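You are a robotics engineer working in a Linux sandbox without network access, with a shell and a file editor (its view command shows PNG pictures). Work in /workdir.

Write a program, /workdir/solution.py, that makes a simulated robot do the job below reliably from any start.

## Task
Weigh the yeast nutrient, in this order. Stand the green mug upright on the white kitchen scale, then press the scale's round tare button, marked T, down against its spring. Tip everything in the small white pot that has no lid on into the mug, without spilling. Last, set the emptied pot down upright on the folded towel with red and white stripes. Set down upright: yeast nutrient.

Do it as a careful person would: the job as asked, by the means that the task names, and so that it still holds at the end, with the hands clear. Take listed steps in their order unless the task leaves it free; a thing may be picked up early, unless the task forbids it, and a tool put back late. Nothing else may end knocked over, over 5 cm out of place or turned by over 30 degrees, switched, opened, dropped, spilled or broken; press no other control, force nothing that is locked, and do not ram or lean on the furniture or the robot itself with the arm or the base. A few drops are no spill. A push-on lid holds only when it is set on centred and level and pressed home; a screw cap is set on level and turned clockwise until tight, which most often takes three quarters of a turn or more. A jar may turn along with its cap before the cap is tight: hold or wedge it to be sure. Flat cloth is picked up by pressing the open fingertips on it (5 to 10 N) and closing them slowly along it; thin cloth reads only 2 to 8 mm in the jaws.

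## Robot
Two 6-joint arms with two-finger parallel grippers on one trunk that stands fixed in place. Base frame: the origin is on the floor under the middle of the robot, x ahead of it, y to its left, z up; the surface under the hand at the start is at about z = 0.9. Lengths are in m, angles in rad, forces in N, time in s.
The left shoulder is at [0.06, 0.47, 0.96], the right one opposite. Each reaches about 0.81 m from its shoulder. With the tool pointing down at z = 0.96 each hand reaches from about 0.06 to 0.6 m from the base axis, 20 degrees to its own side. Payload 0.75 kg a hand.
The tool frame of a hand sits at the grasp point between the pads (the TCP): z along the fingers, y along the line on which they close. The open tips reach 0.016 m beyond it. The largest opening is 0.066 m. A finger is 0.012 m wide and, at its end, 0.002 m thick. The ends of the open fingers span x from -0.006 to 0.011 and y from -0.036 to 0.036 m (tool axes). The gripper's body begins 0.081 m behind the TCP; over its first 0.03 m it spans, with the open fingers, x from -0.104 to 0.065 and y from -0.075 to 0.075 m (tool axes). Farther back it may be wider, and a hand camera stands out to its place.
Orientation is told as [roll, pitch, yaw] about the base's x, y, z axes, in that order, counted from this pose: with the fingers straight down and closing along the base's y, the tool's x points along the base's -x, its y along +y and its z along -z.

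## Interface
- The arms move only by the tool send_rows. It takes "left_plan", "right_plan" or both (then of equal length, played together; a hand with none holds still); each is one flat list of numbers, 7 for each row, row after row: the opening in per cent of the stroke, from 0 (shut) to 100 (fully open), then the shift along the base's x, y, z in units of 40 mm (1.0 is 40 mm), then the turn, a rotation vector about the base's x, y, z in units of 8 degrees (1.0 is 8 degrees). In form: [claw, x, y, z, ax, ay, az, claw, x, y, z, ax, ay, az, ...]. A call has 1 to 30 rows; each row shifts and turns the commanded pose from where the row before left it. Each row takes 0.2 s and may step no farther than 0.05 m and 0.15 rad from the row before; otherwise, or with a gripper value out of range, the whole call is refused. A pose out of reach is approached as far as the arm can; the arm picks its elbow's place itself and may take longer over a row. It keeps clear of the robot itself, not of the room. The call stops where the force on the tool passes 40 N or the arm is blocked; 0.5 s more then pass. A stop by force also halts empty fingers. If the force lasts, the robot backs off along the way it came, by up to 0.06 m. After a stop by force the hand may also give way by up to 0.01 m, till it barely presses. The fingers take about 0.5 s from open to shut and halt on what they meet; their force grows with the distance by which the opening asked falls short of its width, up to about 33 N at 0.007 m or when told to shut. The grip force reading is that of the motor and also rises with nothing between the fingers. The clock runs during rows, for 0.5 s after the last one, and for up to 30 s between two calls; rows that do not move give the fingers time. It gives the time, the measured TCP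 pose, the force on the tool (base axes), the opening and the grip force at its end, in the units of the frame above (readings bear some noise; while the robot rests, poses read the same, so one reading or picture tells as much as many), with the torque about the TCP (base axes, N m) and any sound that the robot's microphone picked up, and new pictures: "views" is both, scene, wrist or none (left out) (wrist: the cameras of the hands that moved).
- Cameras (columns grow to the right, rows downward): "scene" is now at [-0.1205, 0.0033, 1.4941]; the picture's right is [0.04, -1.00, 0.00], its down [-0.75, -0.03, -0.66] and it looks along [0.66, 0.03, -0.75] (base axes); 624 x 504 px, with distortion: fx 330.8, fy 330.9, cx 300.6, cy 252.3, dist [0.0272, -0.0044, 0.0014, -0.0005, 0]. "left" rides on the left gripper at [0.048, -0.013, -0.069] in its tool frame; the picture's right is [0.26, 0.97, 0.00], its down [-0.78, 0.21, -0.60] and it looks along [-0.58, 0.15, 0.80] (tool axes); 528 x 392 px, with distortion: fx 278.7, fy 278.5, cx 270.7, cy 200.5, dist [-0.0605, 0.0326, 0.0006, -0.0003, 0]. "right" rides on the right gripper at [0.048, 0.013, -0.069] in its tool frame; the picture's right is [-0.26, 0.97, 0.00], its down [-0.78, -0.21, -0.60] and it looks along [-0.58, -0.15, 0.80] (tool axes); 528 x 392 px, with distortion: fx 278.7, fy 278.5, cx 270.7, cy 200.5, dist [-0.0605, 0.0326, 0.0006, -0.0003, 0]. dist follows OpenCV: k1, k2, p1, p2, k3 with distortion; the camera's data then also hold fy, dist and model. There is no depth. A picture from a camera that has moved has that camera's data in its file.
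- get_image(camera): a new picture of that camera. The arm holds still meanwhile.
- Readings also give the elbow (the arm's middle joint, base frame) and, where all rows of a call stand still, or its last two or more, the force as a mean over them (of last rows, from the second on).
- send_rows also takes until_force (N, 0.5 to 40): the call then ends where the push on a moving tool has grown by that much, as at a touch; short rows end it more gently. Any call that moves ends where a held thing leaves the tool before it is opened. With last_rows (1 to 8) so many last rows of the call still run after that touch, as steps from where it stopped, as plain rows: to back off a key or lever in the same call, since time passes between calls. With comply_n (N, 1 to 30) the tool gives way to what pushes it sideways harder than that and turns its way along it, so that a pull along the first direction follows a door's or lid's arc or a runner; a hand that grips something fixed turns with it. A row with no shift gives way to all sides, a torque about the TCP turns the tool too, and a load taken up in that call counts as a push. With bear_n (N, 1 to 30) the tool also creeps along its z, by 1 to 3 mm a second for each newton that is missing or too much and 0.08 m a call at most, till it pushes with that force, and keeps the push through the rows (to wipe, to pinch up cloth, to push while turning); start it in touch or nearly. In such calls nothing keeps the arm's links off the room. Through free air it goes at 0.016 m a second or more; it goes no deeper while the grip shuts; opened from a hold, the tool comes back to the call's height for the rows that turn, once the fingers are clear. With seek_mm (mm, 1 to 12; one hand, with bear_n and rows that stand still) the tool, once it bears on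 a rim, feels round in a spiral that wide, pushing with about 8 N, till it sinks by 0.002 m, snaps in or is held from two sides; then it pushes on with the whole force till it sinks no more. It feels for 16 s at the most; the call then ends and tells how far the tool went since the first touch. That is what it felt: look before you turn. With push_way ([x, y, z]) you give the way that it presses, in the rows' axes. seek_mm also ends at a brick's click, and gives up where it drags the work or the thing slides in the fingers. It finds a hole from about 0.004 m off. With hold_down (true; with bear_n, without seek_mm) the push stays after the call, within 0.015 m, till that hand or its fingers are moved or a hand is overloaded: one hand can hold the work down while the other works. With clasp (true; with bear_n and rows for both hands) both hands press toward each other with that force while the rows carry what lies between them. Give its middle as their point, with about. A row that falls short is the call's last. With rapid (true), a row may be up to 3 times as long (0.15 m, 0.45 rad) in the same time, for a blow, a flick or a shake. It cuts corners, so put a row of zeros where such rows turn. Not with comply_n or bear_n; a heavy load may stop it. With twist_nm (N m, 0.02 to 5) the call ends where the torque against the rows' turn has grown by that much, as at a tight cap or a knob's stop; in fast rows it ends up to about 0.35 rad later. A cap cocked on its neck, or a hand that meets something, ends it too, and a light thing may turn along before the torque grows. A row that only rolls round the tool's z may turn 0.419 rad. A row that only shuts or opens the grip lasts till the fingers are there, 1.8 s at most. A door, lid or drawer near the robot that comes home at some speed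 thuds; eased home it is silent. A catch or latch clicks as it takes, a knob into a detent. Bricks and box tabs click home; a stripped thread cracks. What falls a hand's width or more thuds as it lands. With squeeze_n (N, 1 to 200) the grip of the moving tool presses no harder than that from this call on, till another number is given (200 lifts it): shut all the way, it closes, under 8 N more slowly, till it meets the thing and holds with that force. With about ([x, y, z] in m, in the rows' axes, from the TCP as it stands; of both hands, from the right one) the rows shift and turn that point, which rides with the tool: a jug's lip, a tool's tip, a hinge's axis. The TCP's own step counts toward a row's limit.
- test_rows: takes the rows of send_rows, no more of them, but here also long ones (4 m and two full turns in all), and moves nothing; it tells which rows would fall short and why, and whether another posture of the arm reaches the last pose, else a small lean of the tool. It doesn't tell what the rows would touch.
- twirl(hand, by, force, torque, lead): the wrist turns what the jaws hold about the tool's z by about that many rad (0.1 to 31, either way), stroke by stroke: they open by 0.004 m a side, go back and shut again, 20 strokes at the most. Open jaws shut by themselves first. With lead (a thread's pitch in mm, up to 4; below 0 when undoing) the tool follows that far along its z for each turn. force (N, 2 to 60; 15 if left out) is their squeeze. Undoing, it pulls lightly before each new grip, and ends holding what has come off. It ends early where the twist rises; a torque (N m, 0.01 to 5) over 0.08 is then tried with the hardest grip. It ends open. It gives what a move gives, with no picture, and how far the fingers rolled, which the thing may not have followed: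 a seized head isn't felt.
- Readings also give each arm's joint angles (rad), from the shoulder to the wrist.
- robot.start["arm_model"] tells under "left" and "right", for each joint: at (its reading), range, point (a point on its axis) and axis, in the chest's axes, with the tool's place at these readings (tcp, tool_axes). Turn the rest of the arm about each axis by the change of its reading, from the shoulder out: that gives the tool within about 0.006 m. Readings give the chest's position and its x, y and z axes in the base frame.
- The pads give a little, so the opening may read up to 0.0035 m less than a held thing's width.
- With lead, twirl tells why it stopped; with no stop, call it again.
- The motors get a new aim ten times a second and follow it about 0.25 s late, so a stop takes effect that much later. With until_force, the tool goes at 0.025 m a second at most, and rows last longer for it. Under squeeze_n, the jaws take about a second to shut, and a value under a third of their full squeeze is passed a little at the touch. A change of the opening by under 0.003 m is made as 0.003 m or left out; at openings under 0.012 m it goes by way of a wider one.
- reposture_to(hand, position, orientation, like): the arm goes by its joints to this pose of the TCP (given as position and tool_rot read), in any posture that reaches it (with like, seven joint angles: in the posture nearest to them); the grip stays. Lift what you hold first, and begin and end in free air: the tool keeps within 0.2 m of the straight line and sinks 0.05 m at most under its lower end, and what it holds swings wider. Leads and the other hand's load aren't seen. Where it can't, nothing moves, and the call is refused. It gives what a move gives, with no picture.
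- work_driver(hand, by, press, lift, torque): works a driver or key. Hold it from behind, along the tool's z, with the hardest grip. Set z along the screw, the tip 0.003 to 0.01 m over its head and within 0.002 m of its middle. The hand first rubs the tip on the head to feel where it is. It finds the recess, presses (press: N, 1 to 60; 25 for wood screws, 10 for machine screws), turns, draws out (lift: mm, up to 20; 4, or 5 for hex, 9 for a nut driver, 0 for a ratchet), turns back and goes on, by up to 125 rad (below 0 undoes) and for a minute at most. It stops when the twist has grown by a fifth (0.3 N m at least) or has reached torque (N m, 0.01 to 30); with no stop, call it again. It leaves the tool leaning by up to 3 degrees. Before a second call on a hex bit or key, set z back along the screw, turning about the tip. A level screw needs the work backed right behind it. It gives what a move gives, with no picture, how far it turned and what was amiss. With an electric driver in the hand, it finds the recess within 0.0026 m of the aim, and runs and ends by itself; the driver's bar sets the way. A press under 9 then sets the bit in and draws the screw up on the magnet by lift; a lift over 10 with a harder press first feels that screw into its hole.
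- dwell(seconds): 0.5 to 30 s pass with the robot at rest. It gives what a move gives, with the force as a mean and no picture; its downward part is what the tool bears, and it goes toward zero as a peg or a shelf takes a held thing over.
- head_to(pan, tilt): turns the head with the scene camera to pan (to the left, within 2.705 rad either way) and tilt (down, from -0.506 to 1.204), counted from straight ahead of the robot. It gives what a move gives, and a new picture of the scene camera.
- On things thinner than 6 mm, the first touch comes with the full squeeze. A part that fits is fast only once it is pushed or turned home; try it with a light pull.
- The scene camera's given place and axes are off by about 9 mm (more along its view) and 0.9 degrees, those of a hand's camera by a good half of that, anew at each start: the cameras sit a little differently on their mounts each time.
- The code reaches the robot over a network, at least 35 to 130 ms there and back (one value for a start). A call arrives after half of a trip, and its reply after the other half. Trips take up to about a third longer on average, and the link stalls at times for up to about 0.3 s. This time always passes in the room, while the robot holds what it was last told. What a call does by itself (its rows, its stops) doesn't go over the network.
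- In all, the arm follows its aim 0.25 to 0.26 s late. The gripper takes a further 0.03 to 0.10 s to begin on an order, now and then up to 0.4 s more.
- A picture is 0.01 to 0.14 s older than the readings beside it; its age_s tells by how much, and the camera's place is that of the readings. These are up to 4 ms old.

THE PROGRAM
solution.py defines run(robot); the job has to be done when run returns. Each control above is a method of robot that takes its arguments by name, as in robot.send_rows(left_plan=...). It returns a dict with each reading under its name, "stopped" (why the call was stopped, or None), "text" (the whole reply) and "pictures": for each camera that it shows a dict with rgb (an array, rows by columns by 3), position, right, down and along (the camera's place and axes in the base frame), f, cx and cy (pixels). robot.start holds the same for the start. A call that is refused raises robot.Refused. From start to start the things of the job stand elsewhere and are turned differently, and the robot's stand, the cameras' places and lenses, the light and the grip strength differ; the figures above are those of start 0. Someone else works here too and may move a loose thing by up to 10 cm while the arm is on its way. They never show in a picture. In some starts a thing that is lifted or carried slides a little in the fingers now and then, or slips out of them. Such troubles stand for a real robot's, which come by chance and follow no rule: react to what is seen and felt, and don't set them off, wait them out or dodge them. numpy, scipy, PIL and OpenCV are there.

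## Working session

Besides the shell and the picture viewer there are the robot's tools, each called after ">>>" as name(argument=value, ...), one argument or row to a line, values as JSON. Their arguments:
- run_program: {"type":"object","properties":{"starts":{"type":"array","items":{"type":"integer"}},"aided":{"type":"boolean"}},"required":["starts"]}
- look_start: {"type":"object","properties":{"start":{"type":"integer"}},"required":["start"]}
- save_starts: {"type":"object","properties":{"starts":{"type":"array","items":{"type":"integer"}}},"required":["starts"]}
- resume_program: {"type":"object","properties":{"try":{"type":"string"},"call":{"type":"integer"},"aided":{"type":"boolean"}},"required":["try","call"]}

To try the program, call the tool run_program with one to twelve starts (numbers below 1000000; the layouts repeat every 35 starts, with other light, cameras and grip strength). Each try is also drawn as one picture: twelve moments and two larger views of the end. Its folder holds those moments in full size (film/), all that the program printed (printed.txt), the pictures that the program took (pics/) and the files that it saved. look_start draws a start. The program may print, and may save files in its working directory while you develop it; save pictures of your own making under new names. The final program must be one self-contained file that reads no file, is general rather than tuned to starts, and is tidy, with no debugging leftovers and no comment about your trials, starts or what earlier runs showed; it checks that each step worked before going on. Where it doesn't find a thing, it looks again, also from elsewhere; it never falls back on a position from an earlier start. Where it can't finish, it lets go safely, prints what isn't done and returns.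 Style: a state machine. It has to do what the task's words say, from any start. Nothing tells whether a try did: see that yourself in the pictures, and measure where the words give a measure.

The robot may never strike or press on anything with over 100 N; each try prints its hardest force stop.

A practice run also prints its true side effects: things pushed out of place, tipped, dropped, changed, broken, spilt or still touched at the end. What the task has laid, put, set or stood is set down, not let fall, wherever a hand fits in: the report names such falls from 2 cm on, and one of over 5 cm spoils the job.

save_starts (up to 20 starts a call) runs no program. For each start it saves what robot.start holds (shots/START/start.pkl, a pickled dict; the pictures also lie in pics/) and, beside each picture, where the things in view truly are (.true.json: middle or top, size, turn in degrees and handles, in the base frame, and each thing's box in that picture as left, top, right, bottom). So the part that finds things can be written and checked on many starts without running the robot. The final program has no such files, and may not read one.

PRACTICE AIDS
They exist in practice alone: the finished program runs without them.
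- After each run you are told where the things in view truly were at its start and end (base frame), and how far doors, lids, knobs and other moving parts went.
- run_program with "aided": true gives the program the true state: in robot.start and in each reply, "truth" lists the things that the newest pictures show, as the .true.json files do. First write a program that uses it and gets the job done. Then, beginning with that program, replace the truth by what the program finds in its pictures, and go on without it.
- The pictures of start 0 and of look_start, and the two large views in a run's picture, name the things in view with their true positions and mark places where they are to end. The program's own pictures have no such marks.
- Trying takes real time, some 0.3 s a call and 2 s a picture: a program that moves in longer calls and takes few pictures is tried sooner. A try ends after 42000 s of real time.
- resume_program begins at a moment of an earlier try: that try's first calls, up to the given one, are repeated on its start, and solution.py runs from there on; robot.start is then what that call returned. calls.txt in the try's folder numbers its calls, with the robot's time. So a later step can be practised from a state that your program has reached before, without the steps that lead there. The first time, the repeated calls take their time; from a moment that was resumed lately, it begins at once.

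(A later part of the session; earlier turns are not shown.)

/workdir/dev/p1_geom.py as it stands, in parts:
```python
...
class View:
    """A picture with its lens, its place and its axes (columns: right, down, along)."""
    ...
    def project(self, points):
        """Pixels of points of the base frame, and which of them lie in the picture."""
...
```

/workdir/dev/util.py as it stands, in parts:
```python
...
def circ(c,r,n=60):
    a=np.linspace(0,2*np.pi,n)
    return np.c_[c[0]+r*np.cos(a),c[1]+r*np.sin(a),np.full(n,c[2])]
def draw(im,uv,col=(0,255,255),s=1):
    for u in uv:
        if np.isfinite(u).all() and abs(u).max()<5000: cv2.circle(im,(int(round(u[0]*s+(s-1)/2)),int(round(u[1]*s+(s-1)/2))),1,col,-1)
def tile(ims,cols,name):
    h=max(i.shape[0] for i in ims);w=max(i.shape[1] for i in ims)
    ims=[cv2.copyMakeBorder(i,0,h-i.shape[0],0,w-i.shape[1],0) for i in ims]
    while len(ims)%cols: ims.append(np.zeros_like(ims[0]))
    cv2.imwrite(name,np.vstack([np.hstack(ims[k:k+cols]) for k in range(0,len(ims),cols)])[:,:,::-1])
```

View /workdir/dev/z1.png

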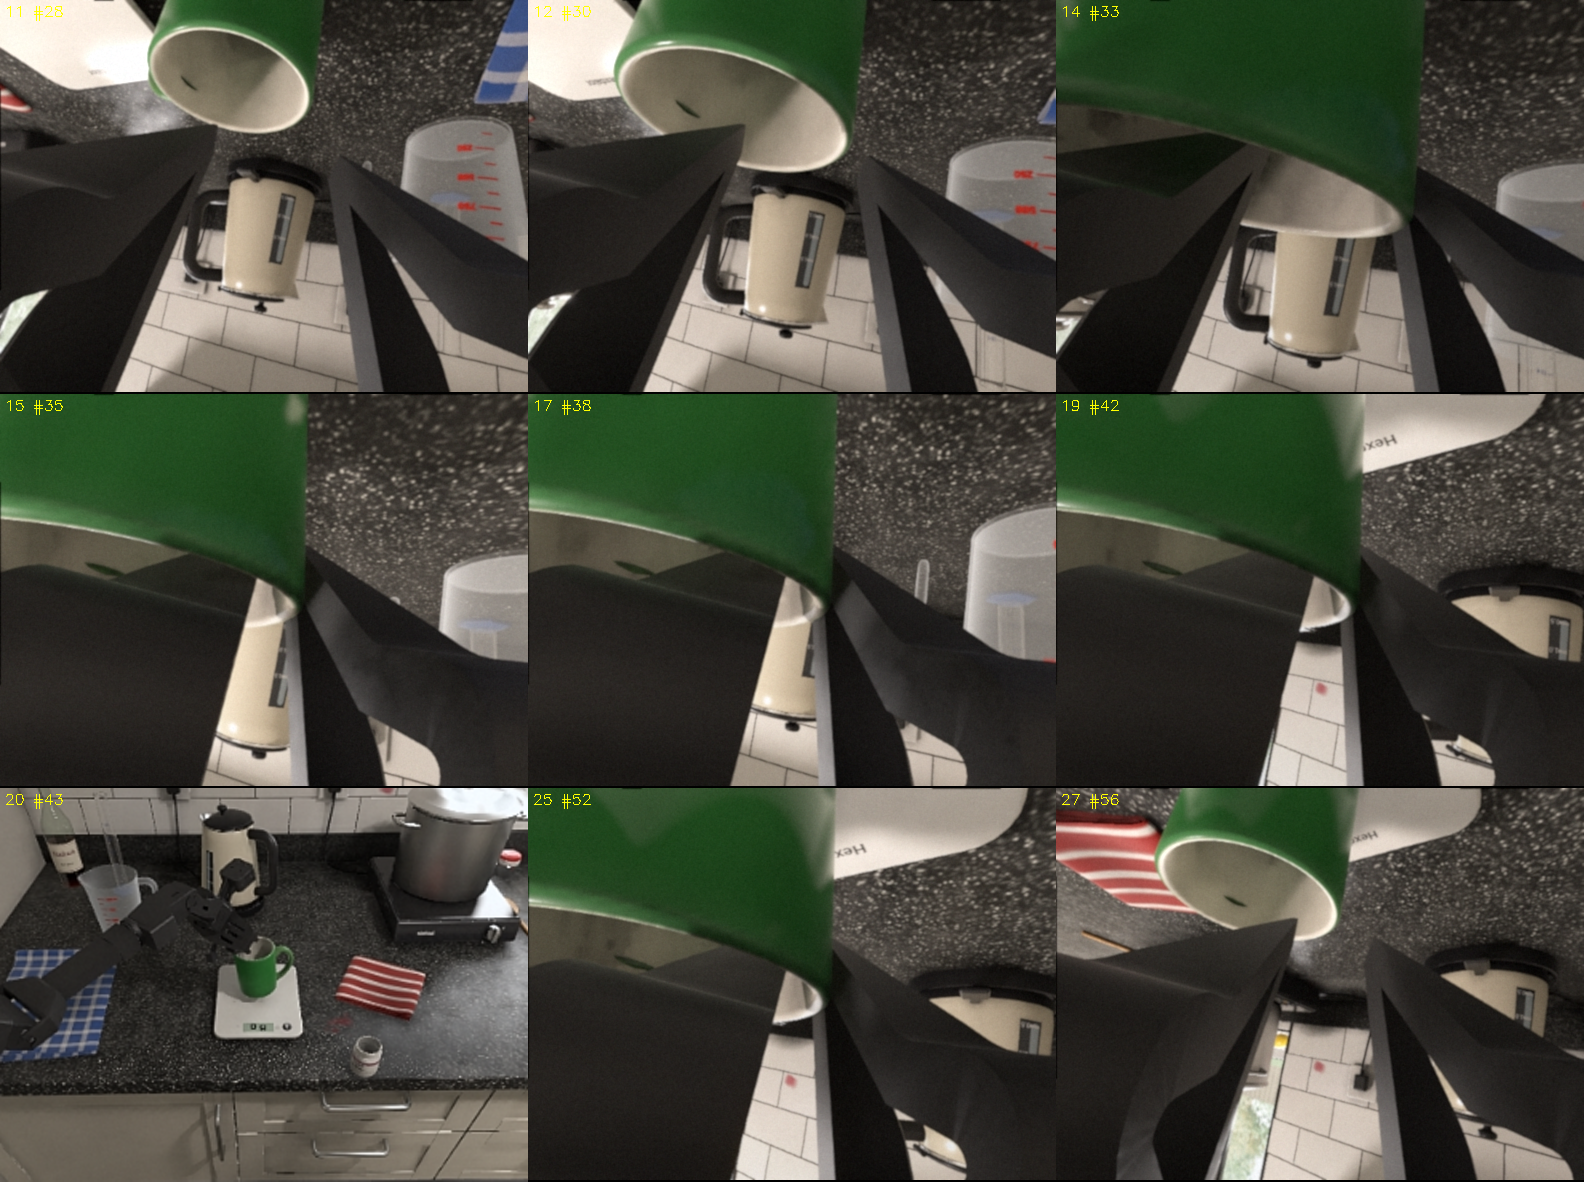

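View /workdir/dev/z2.png

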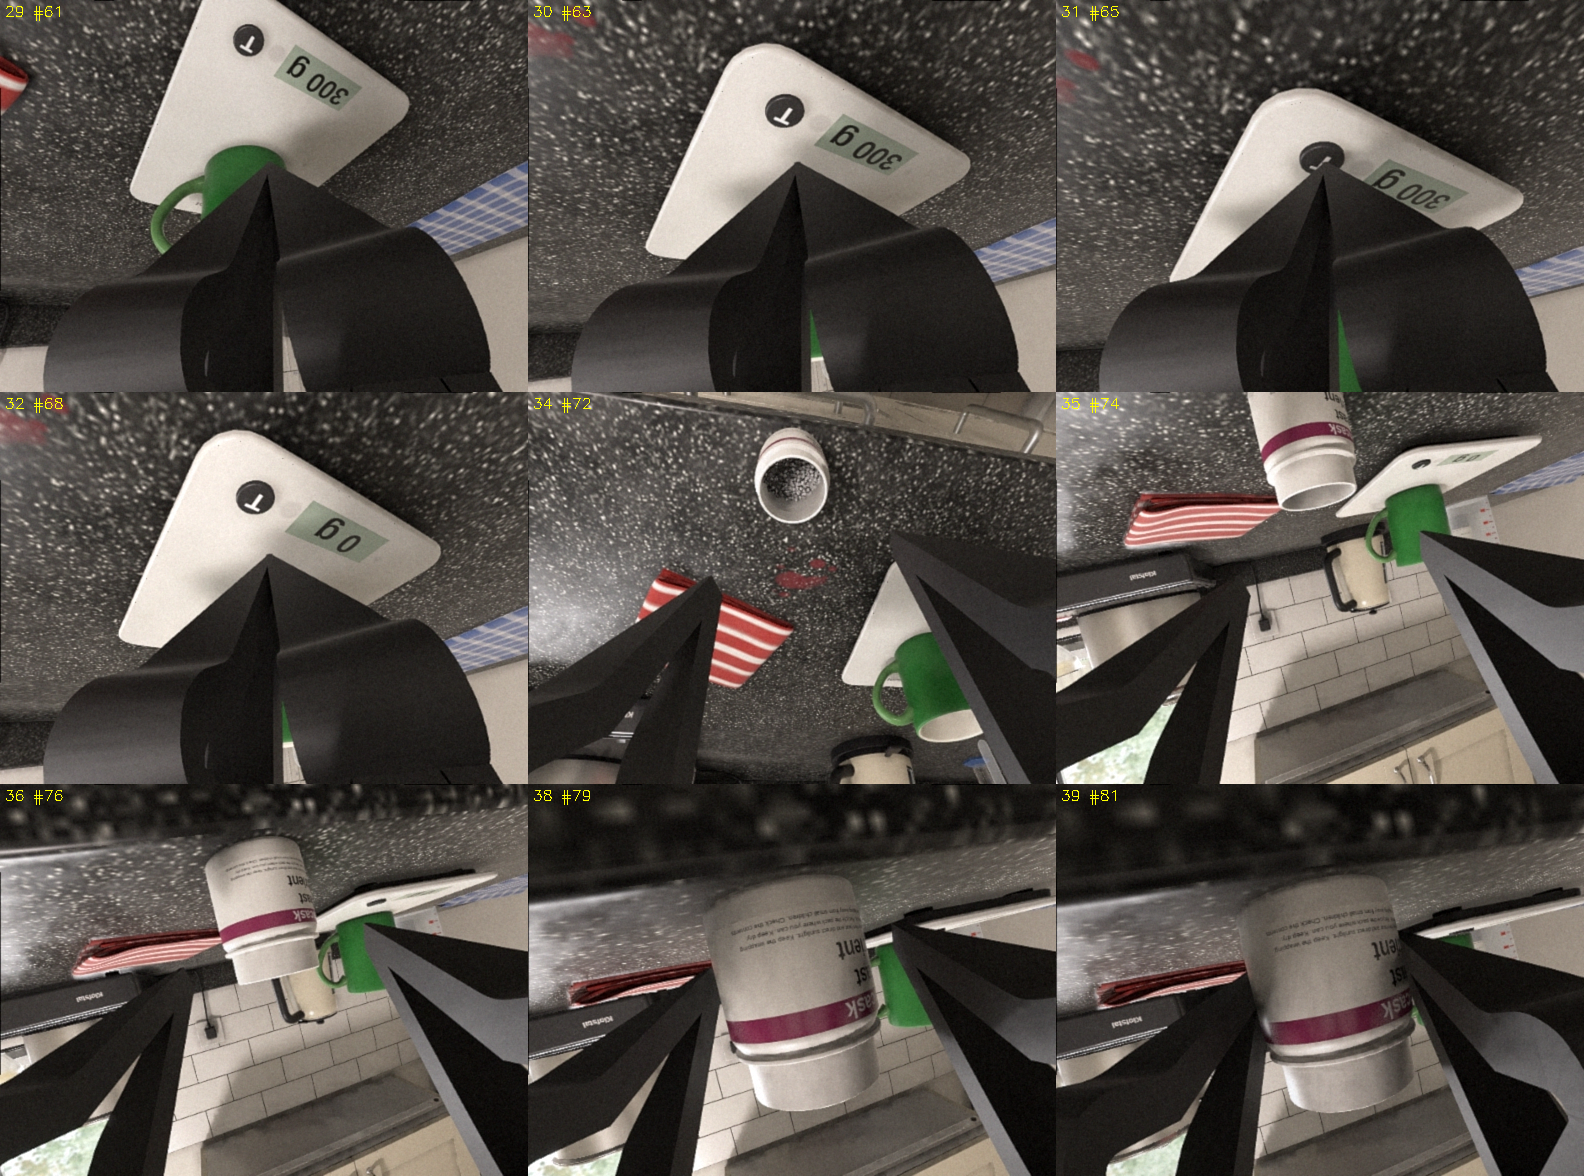

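View /workdir/dev/z3.png

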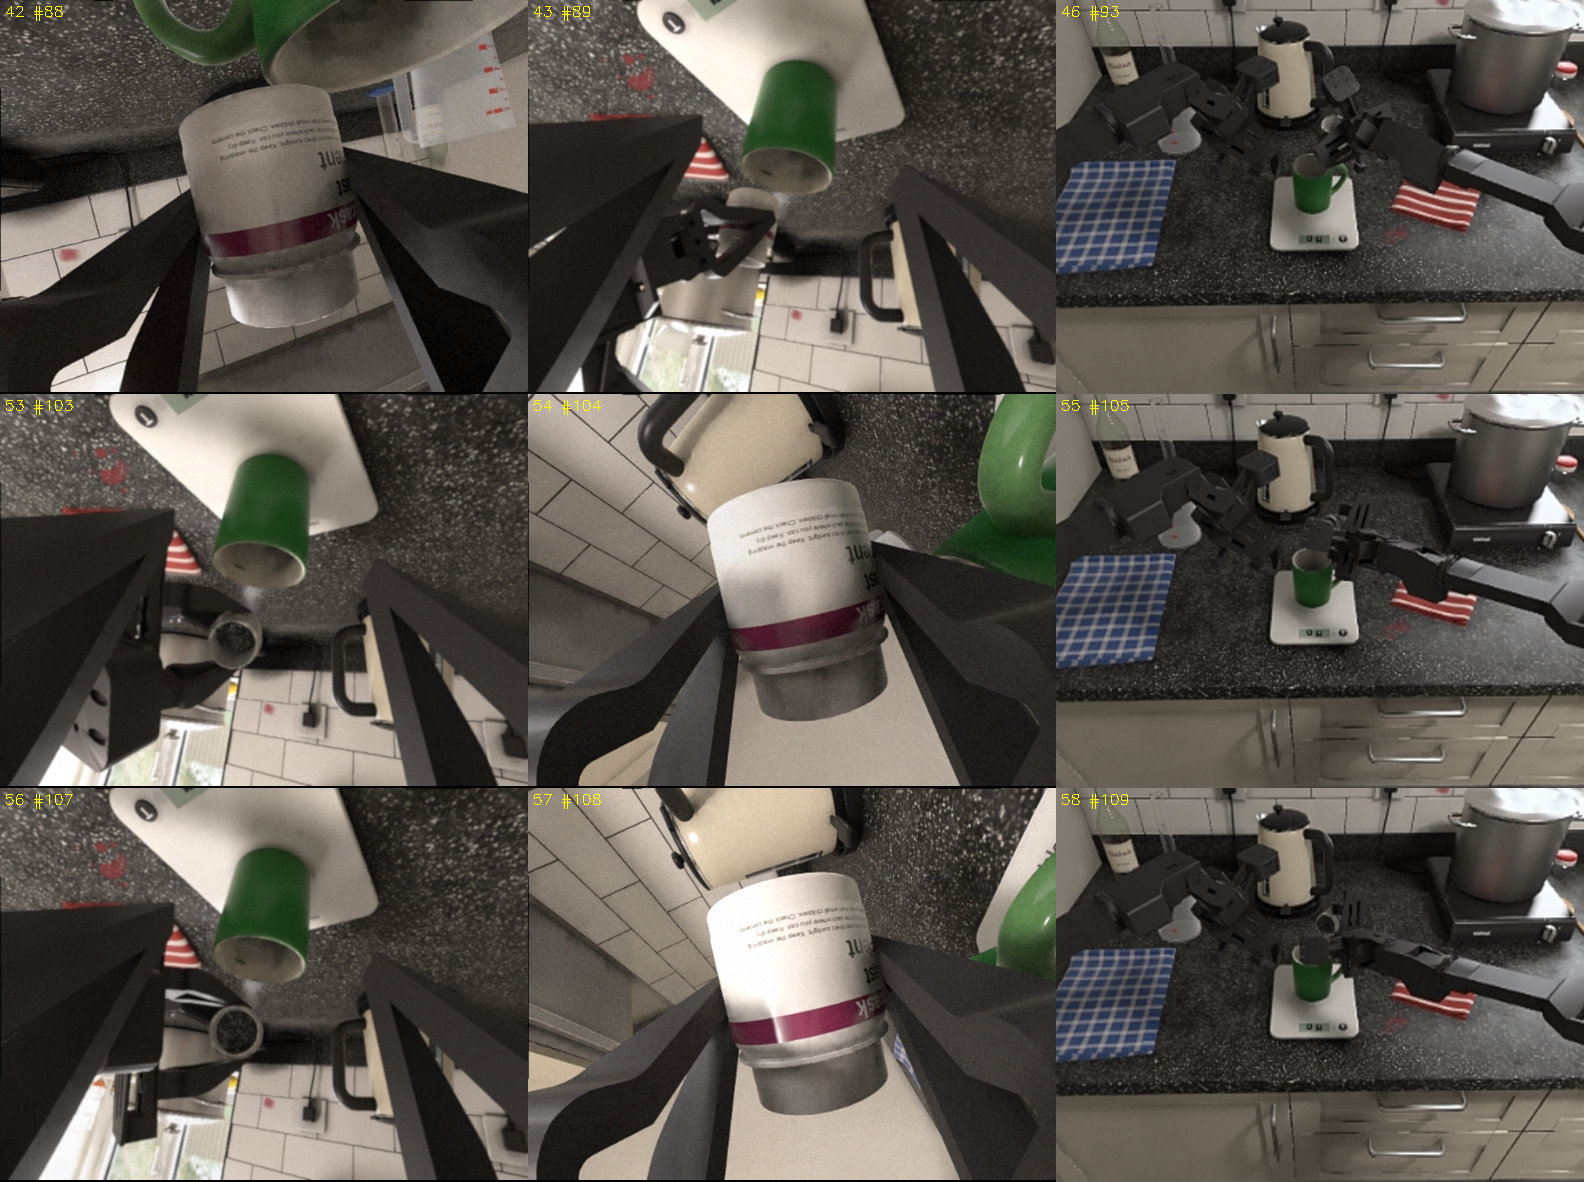

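```bash
cd /workdir/dev; cat > crop.py <<'E'
import sys,pickle,cv2,numpy as np
from util import tile
run=sys.argv[1];D=pickle.load(open(f'../runs/{run}/log.pkl','rb'))['views']
x0,y0,x1,y1=map(int,sys.argv[3].split(','));s=float(sys.argv[4]);ims=[]
for i in sys.argv[2].split(','):
    d=D[int(i)];im=cv2.resize(d['view']['rgb'][y0:y1,x0:x1],None,fx=s,fy=s,interpolation=cv2.INTER_CUBIC)
    cv2.putText(im,f"{i} #{d['n']} {d['state']}",(4,16),0,0.5,(255,255,0),1);ims.append(im)
tile(ims,int(sys.argv[5]),'z.png')
E
python3 crop.py 009_start12 56,59,62,65,68,71 140,100,330,290 2.6 3; cp z.png z1.png;  python3 crop.py 009_start12 58,61,64,67,70,73,75,84 240,170,380,280 2.8 4; cp z.png z2.png; python3 crop.py 009_start12 34 200,10,330,150 5 1
```

```text
(no output)
```

View /workdir/dev/z1.png

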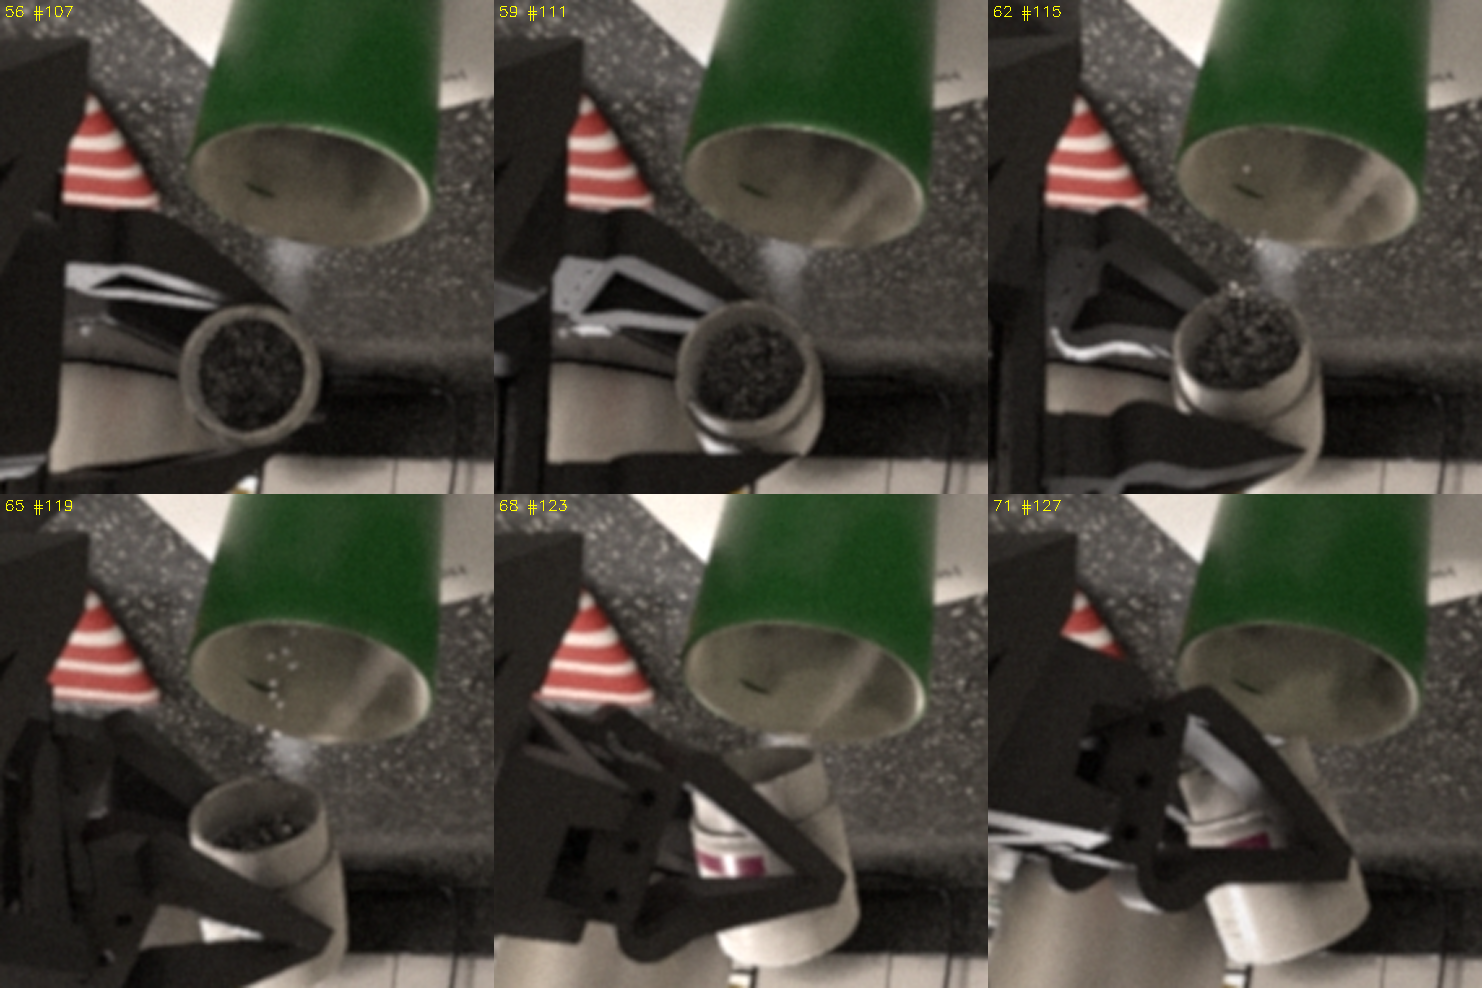

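View /workdir/dev/z2.png

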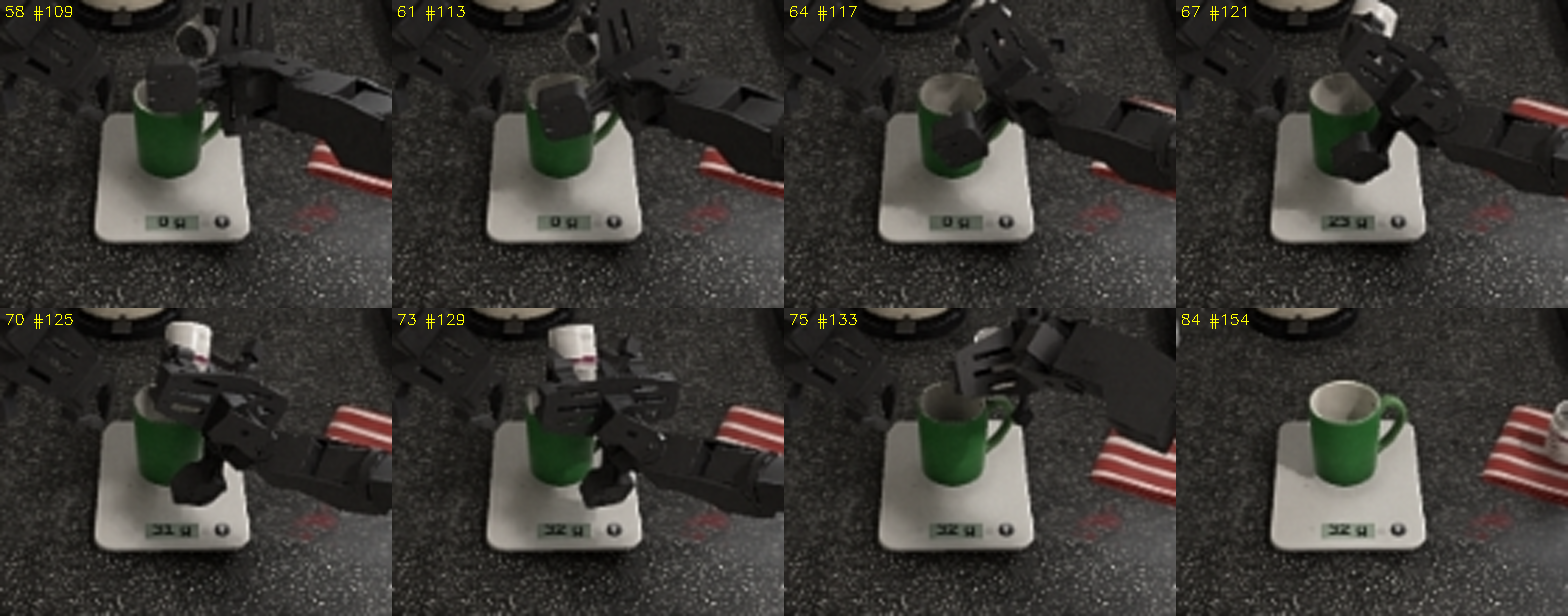

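View /workdir/dev/z.png

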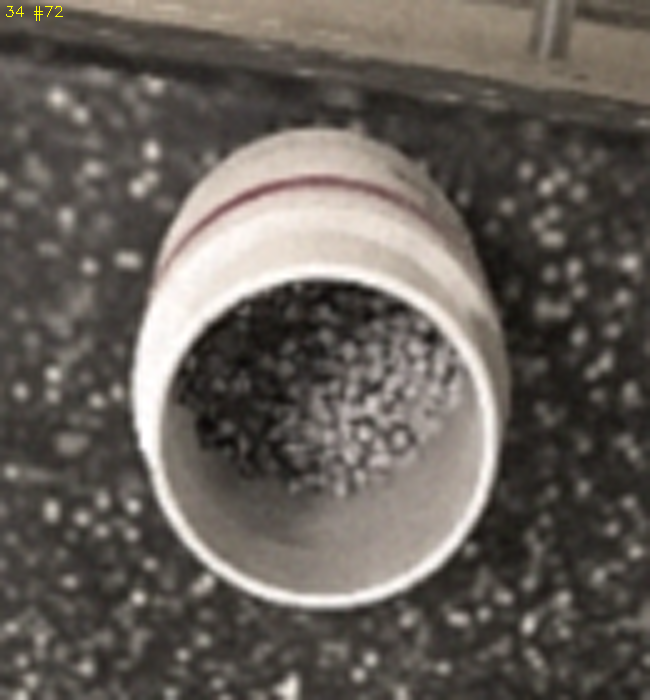

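```bash
cd /workdir/dev; cat > lib.py <<'E'
import pickle,sys,cv2,numpy as np
from util import tile,circ,draw
np.set_printoptions(precision=4,suppress=True,linewidth=180)
import os
G={}
for f in ('p1_geom.py','p2_calib.py','p3_arm.py','p4_vision.py'):
    if os.path.exists(f): exec(compile(open(f).read(),f,'exec'),G)
globals().update({k:v for k,v in G.items() if not k.startswith('__')})
def mkview(d):
    v=View.__new__(View);v.__dict__.update(d['view']);v.hidden=d['view'].get('hidden',np.zeros(v.rgb.shape[:2],np.uint8));return v
def load(run): return pickle.load(open(f'../runs/{run}/log.pkl','rb'))
def over(im,v,P,col=(255,255,0),s=1):
    uv,ok=v.project(P);draw(im,uv[ok],col,s)
E
cat > t1.py <<'E'
from lib import *
D=load('009_start12')['views']
print([t for t in D[10]['truth'] if t['name'] in('mug','yeast nutrient pot','folded tea towel')])
ims=[]
for i,c in((11,(0.578,0.162)),(12,(0.578,0.162)),(14,(0.578,0.162)),(27,(0.556,-0.015)),(43,(0.556,-0.015)),(34,(0.556,-0.015))):
    v=mkview(D[i]);im=v.rgb.copy();z0=0.9 if i<20 else 0.918
    over(im,v,circ([*c,z0+0.095],0.039));over(im,v,circ([*c,z0],0.039),(255,0,255))
    if i==34:
        over(im,v,circ([0.359,-0.189,0.96],0.021));over(im,v,circ([0.359,-0.189,0.90],0.024),(255,0,255))
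    ims.append(im)
for i in (35,36,38):
    v=mkview(D[i]);im=v.rgb.copy()
    over(im,v,circ([0.359,-0.189,0.96],0.021));over(im,v,circ([0.359,-0.189,0.90],0.024),(255,0,255));ims.append(im)
tile(ims,3,'z.png')
E
python3 t1.py
```

```text
[{'name': 'mug', 'centre': [0.578, 0.162, 0.947], 'size': [0.116, 0.078, 0.095], 'yaw': -79.0, 'tilt': 0, 'foot_top_z': [0.9, 0.995], 'handles': [[0.588, 0.11, 0.955]]}, {'name': 'yeast nutrient pot', 'centre': [0.359, -0.189, 0.93], 'size': [0.048, 0.048, 0.06], 'yaw': -137.0, 'tilt': 0, 'foot_top_z': [0.9, 0.96]}, {'name': 'folded tea towel', 'centre': [0.576, -0.266, 0.908], 'size': [0.158, 0.164, 0.017], 'yaw': -26.0, 'tilt': 0, 'foot_top_z': [0.899, 0.917]}]
```

View /workdir/dev/z.png

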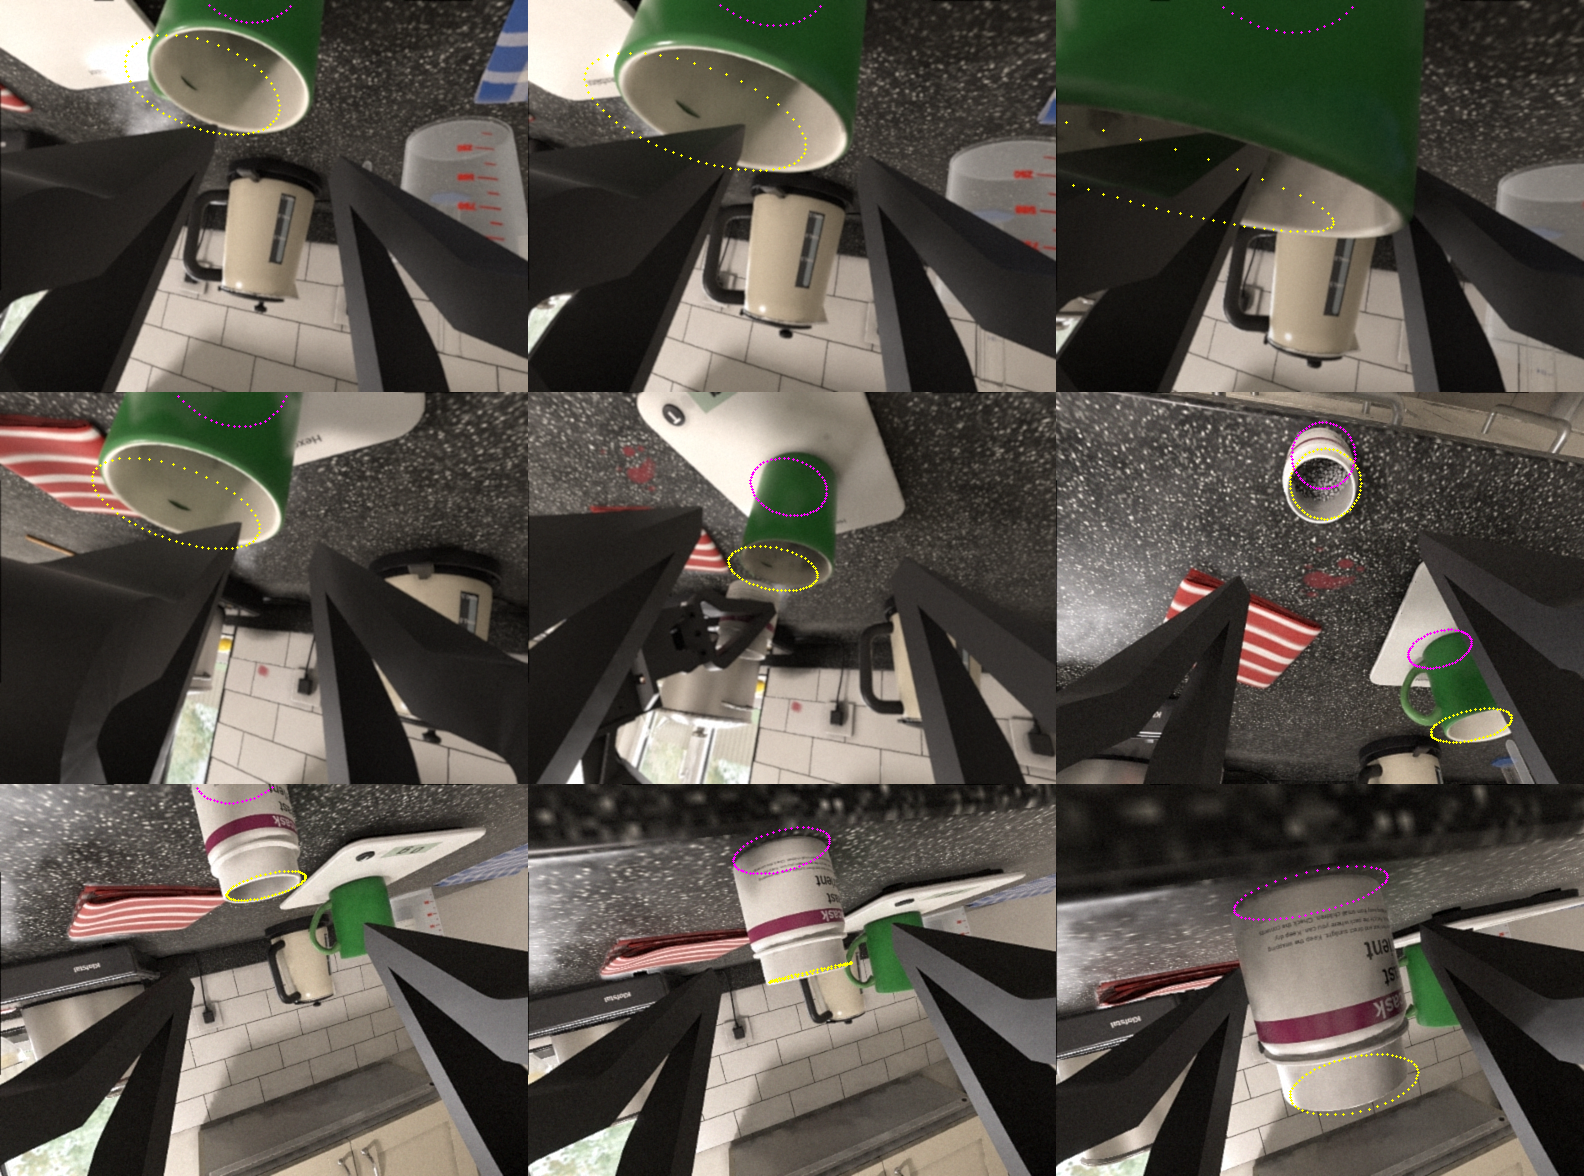

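```bash
cd /workdir/dev; python3 show.py 009_start12 74,76,77,82,40,69 3; cp z.png z1.png; python3 -c "
import cv2
im=cv2.imread('../runs/009_start12/film.png');print(im.shape)
h=im.shape[0];cv2.imwrite('z.png',im[int(h*0.55):])"; ls ../runs/009_start12/pics | head -5; grep -n "heard\|sound" ../runs/009_start12/calls.txt | head; python3 - <<'E'
import pickle
L=pickle.load(open('/workdir/runs/009_start12/log.pkl','rb'))['log']
print(L[65]['text']);print([k for k in L[65]])
E
```

```text
(1000, 1280, 3)
000_left.json
000_left.png
000_right.json
000_right.png
000_scene.json
time: 137.6
left_position: [0.2958, 0.476, 1.1587]
left_tool_rot: [0.028, 0.028, 0.064]
left_force: [5.7, -0.7, 2.0]
left_ft_torque: [0.0, -0.14, -0.06]
left_grip_width: 0.0248
left_grip_force: 0.1
left_joint angles: [-0.003, -0.335, 0.0, 1.583, -0.028, 1.925, 0.051]
left_elbow: [0.017, 0.47, 1.2631]
right_position: [0.4405, -0.0624, 0.9369]
right_tool_rot: [0.077, -0.381, 0.703]
right_force: [6.7, 7.2, 16.3]
right_ft_torque: [-0.53, 0.31, 0.06]
right_grip_width: 0.0
right_grip_force: 20.5
right_joint angles: [0.806, 0.483, 0.0, 1.344, 0.047, 0.93, 0.066]
right_elbow: [0.1929, -0.3309, 1.1979]
right joints allow a turn about the tool's z of: [2.967, -3.142]
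chest position: [-0.0003, -0.0002, 0.9601]
chest axes: [[1.0, 0.0, 0.0003], [0.0, 1.0, 0.0001], [-0.0003, -0.0001, 1.0]]
head pan, tilt: [-0.002, 0.799]
heard: click
['stopped', 'text', 'time', 'left_position', 'left_tool_rot', 'left_force', 'left_ft_torque', 'left_grip_width', 'left_grip_force', 'left_joint angles', 'left_elbow', 'right_position', 'right_tool_rot', 'right_force', 'right_ft_torque', 'right_grip_width', 'right_grip_force', 'right_joint angles', 'right_elbow', "right joints allow a turn about the tool's z of", 'chest position', 'chest axes', 'head pan, tilt', 'heard', 'truth', 'call', 'args', 'n']
```

View /workdir/dev/z1.png

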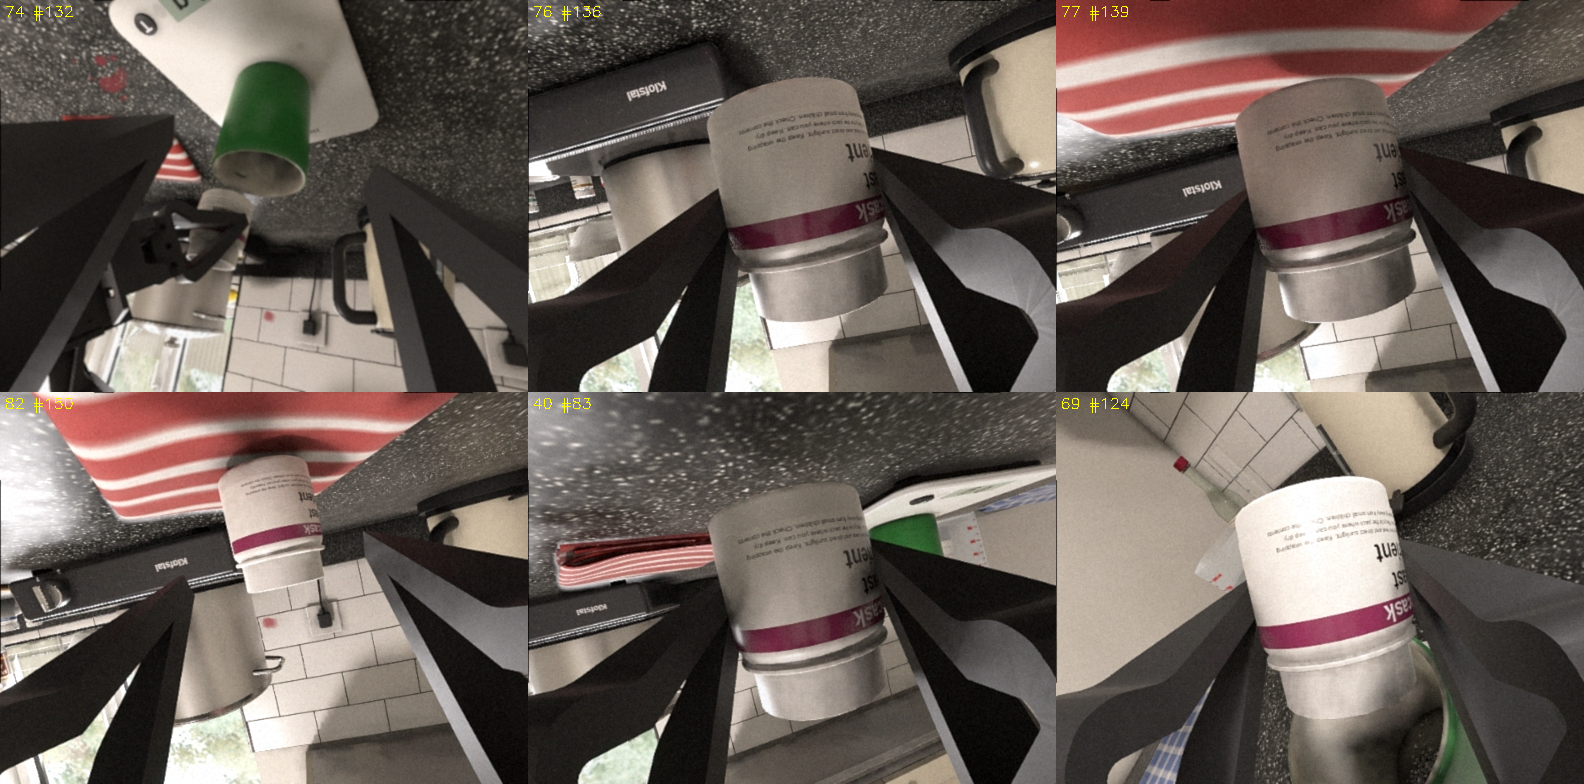

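View /workdir/dev/z.png

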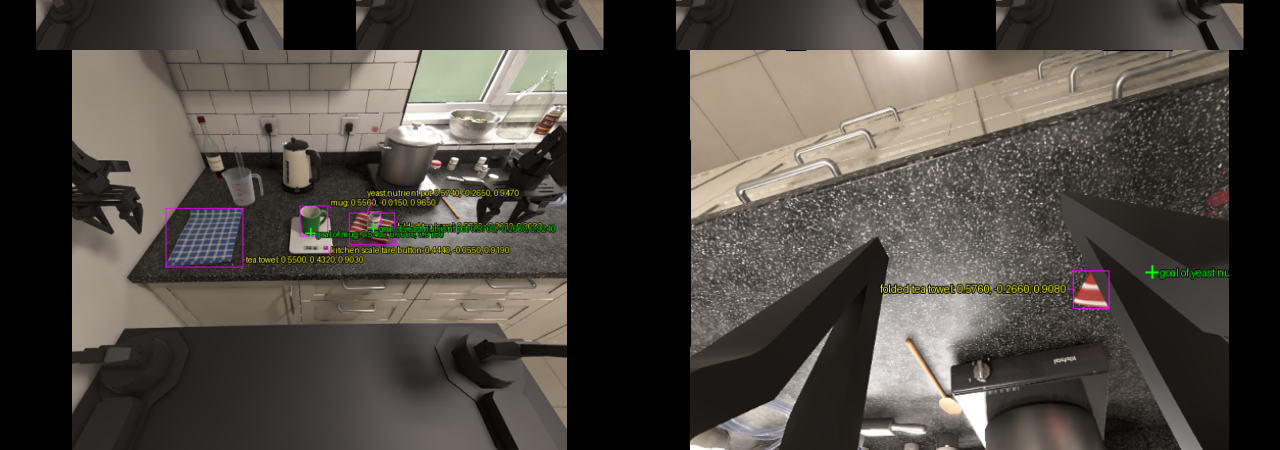

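```bash
cd /workdir/dev; cat > t2.py <<'E'
from lib import *
from scipy.optimize import least_squares
D=load('009_start12')['views']
ims=[]
def up(v,s=2): return cv2.resize(v.rgb,None,fx=s,fy=s,interpolation=cv2.INTER_CUBIC)
c=np.array([0.359,-0.189])+np.array([0.0005,-0.0015])
for i in (34,36,38):
    v=mkview(D[i]);im=up(v,3)
    for z,r,col in((0.06,0.0205,(255,255,0)),(0.0465,0.0225,(0,255,255)),(0.041,0.024,(0,255,0)),(0.0335,0.024,(255,0,0)),(0.038,0.024,(255,0,0)),(0.001,0.0235,(255,0,255))):
        over(im,v,circ([*c,0.9+z],r,50),col,3)
    u=v.project(np.array([*c,0.93]))[0]*3;u=np.clip(u,[330,400],[3*528-330,3*392-400]).astype(int)
    ims.append(im[u[1]-400:u[1]+400,u[0]-260:u[0]+260])
tile(ims,3,'z.png')
# fingers
ims=[]
def finger(w,s):
    P=[]
    for z in np.linspace(0.016,-0.05,12):
        b=0.016-z
        for x in (-0.006-0.17*b,0.011+0.1*b):
            for y in (w/2,w/2+0.003+0.4*b): P+=[[x,s*y,z]]
    return np.array(P)
for i in (11,43,30,35):
    d=D[i];v=mkview(d);im=v.rgb.copy();im=np.clip(im.astype(float)**0.6*9.2,0,255).astype(np.uint8)
    for s in(1,-1): over(im,v,d['tcp']+finger(d['width'],s)@d['tool'].T,(255,0,0) if s>0 else (0,255,0))
    over(im,v,d['tcp'][None]+np.array([[0,0,0],[0,0,0.016]])@d['tool'].T)
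    ims.append(cv2.resize(im,None,fx=1.4,fy=1.4))
tile(ims,2,'z1.png')
S=load('009_start12')['start'];print(np.array(S['arm_model']['right']['range']))
E
python3 t2.py
```

```text
[[-3.0543  3.0543]
 [-1.8151  1.2217]
 [ 0.      0.    ]
 [ 0.0349  3.1067]
 [-3.0543  3.0543]
 [-1.8326  2.1991]
 [-3.0543  3.0543]]
```

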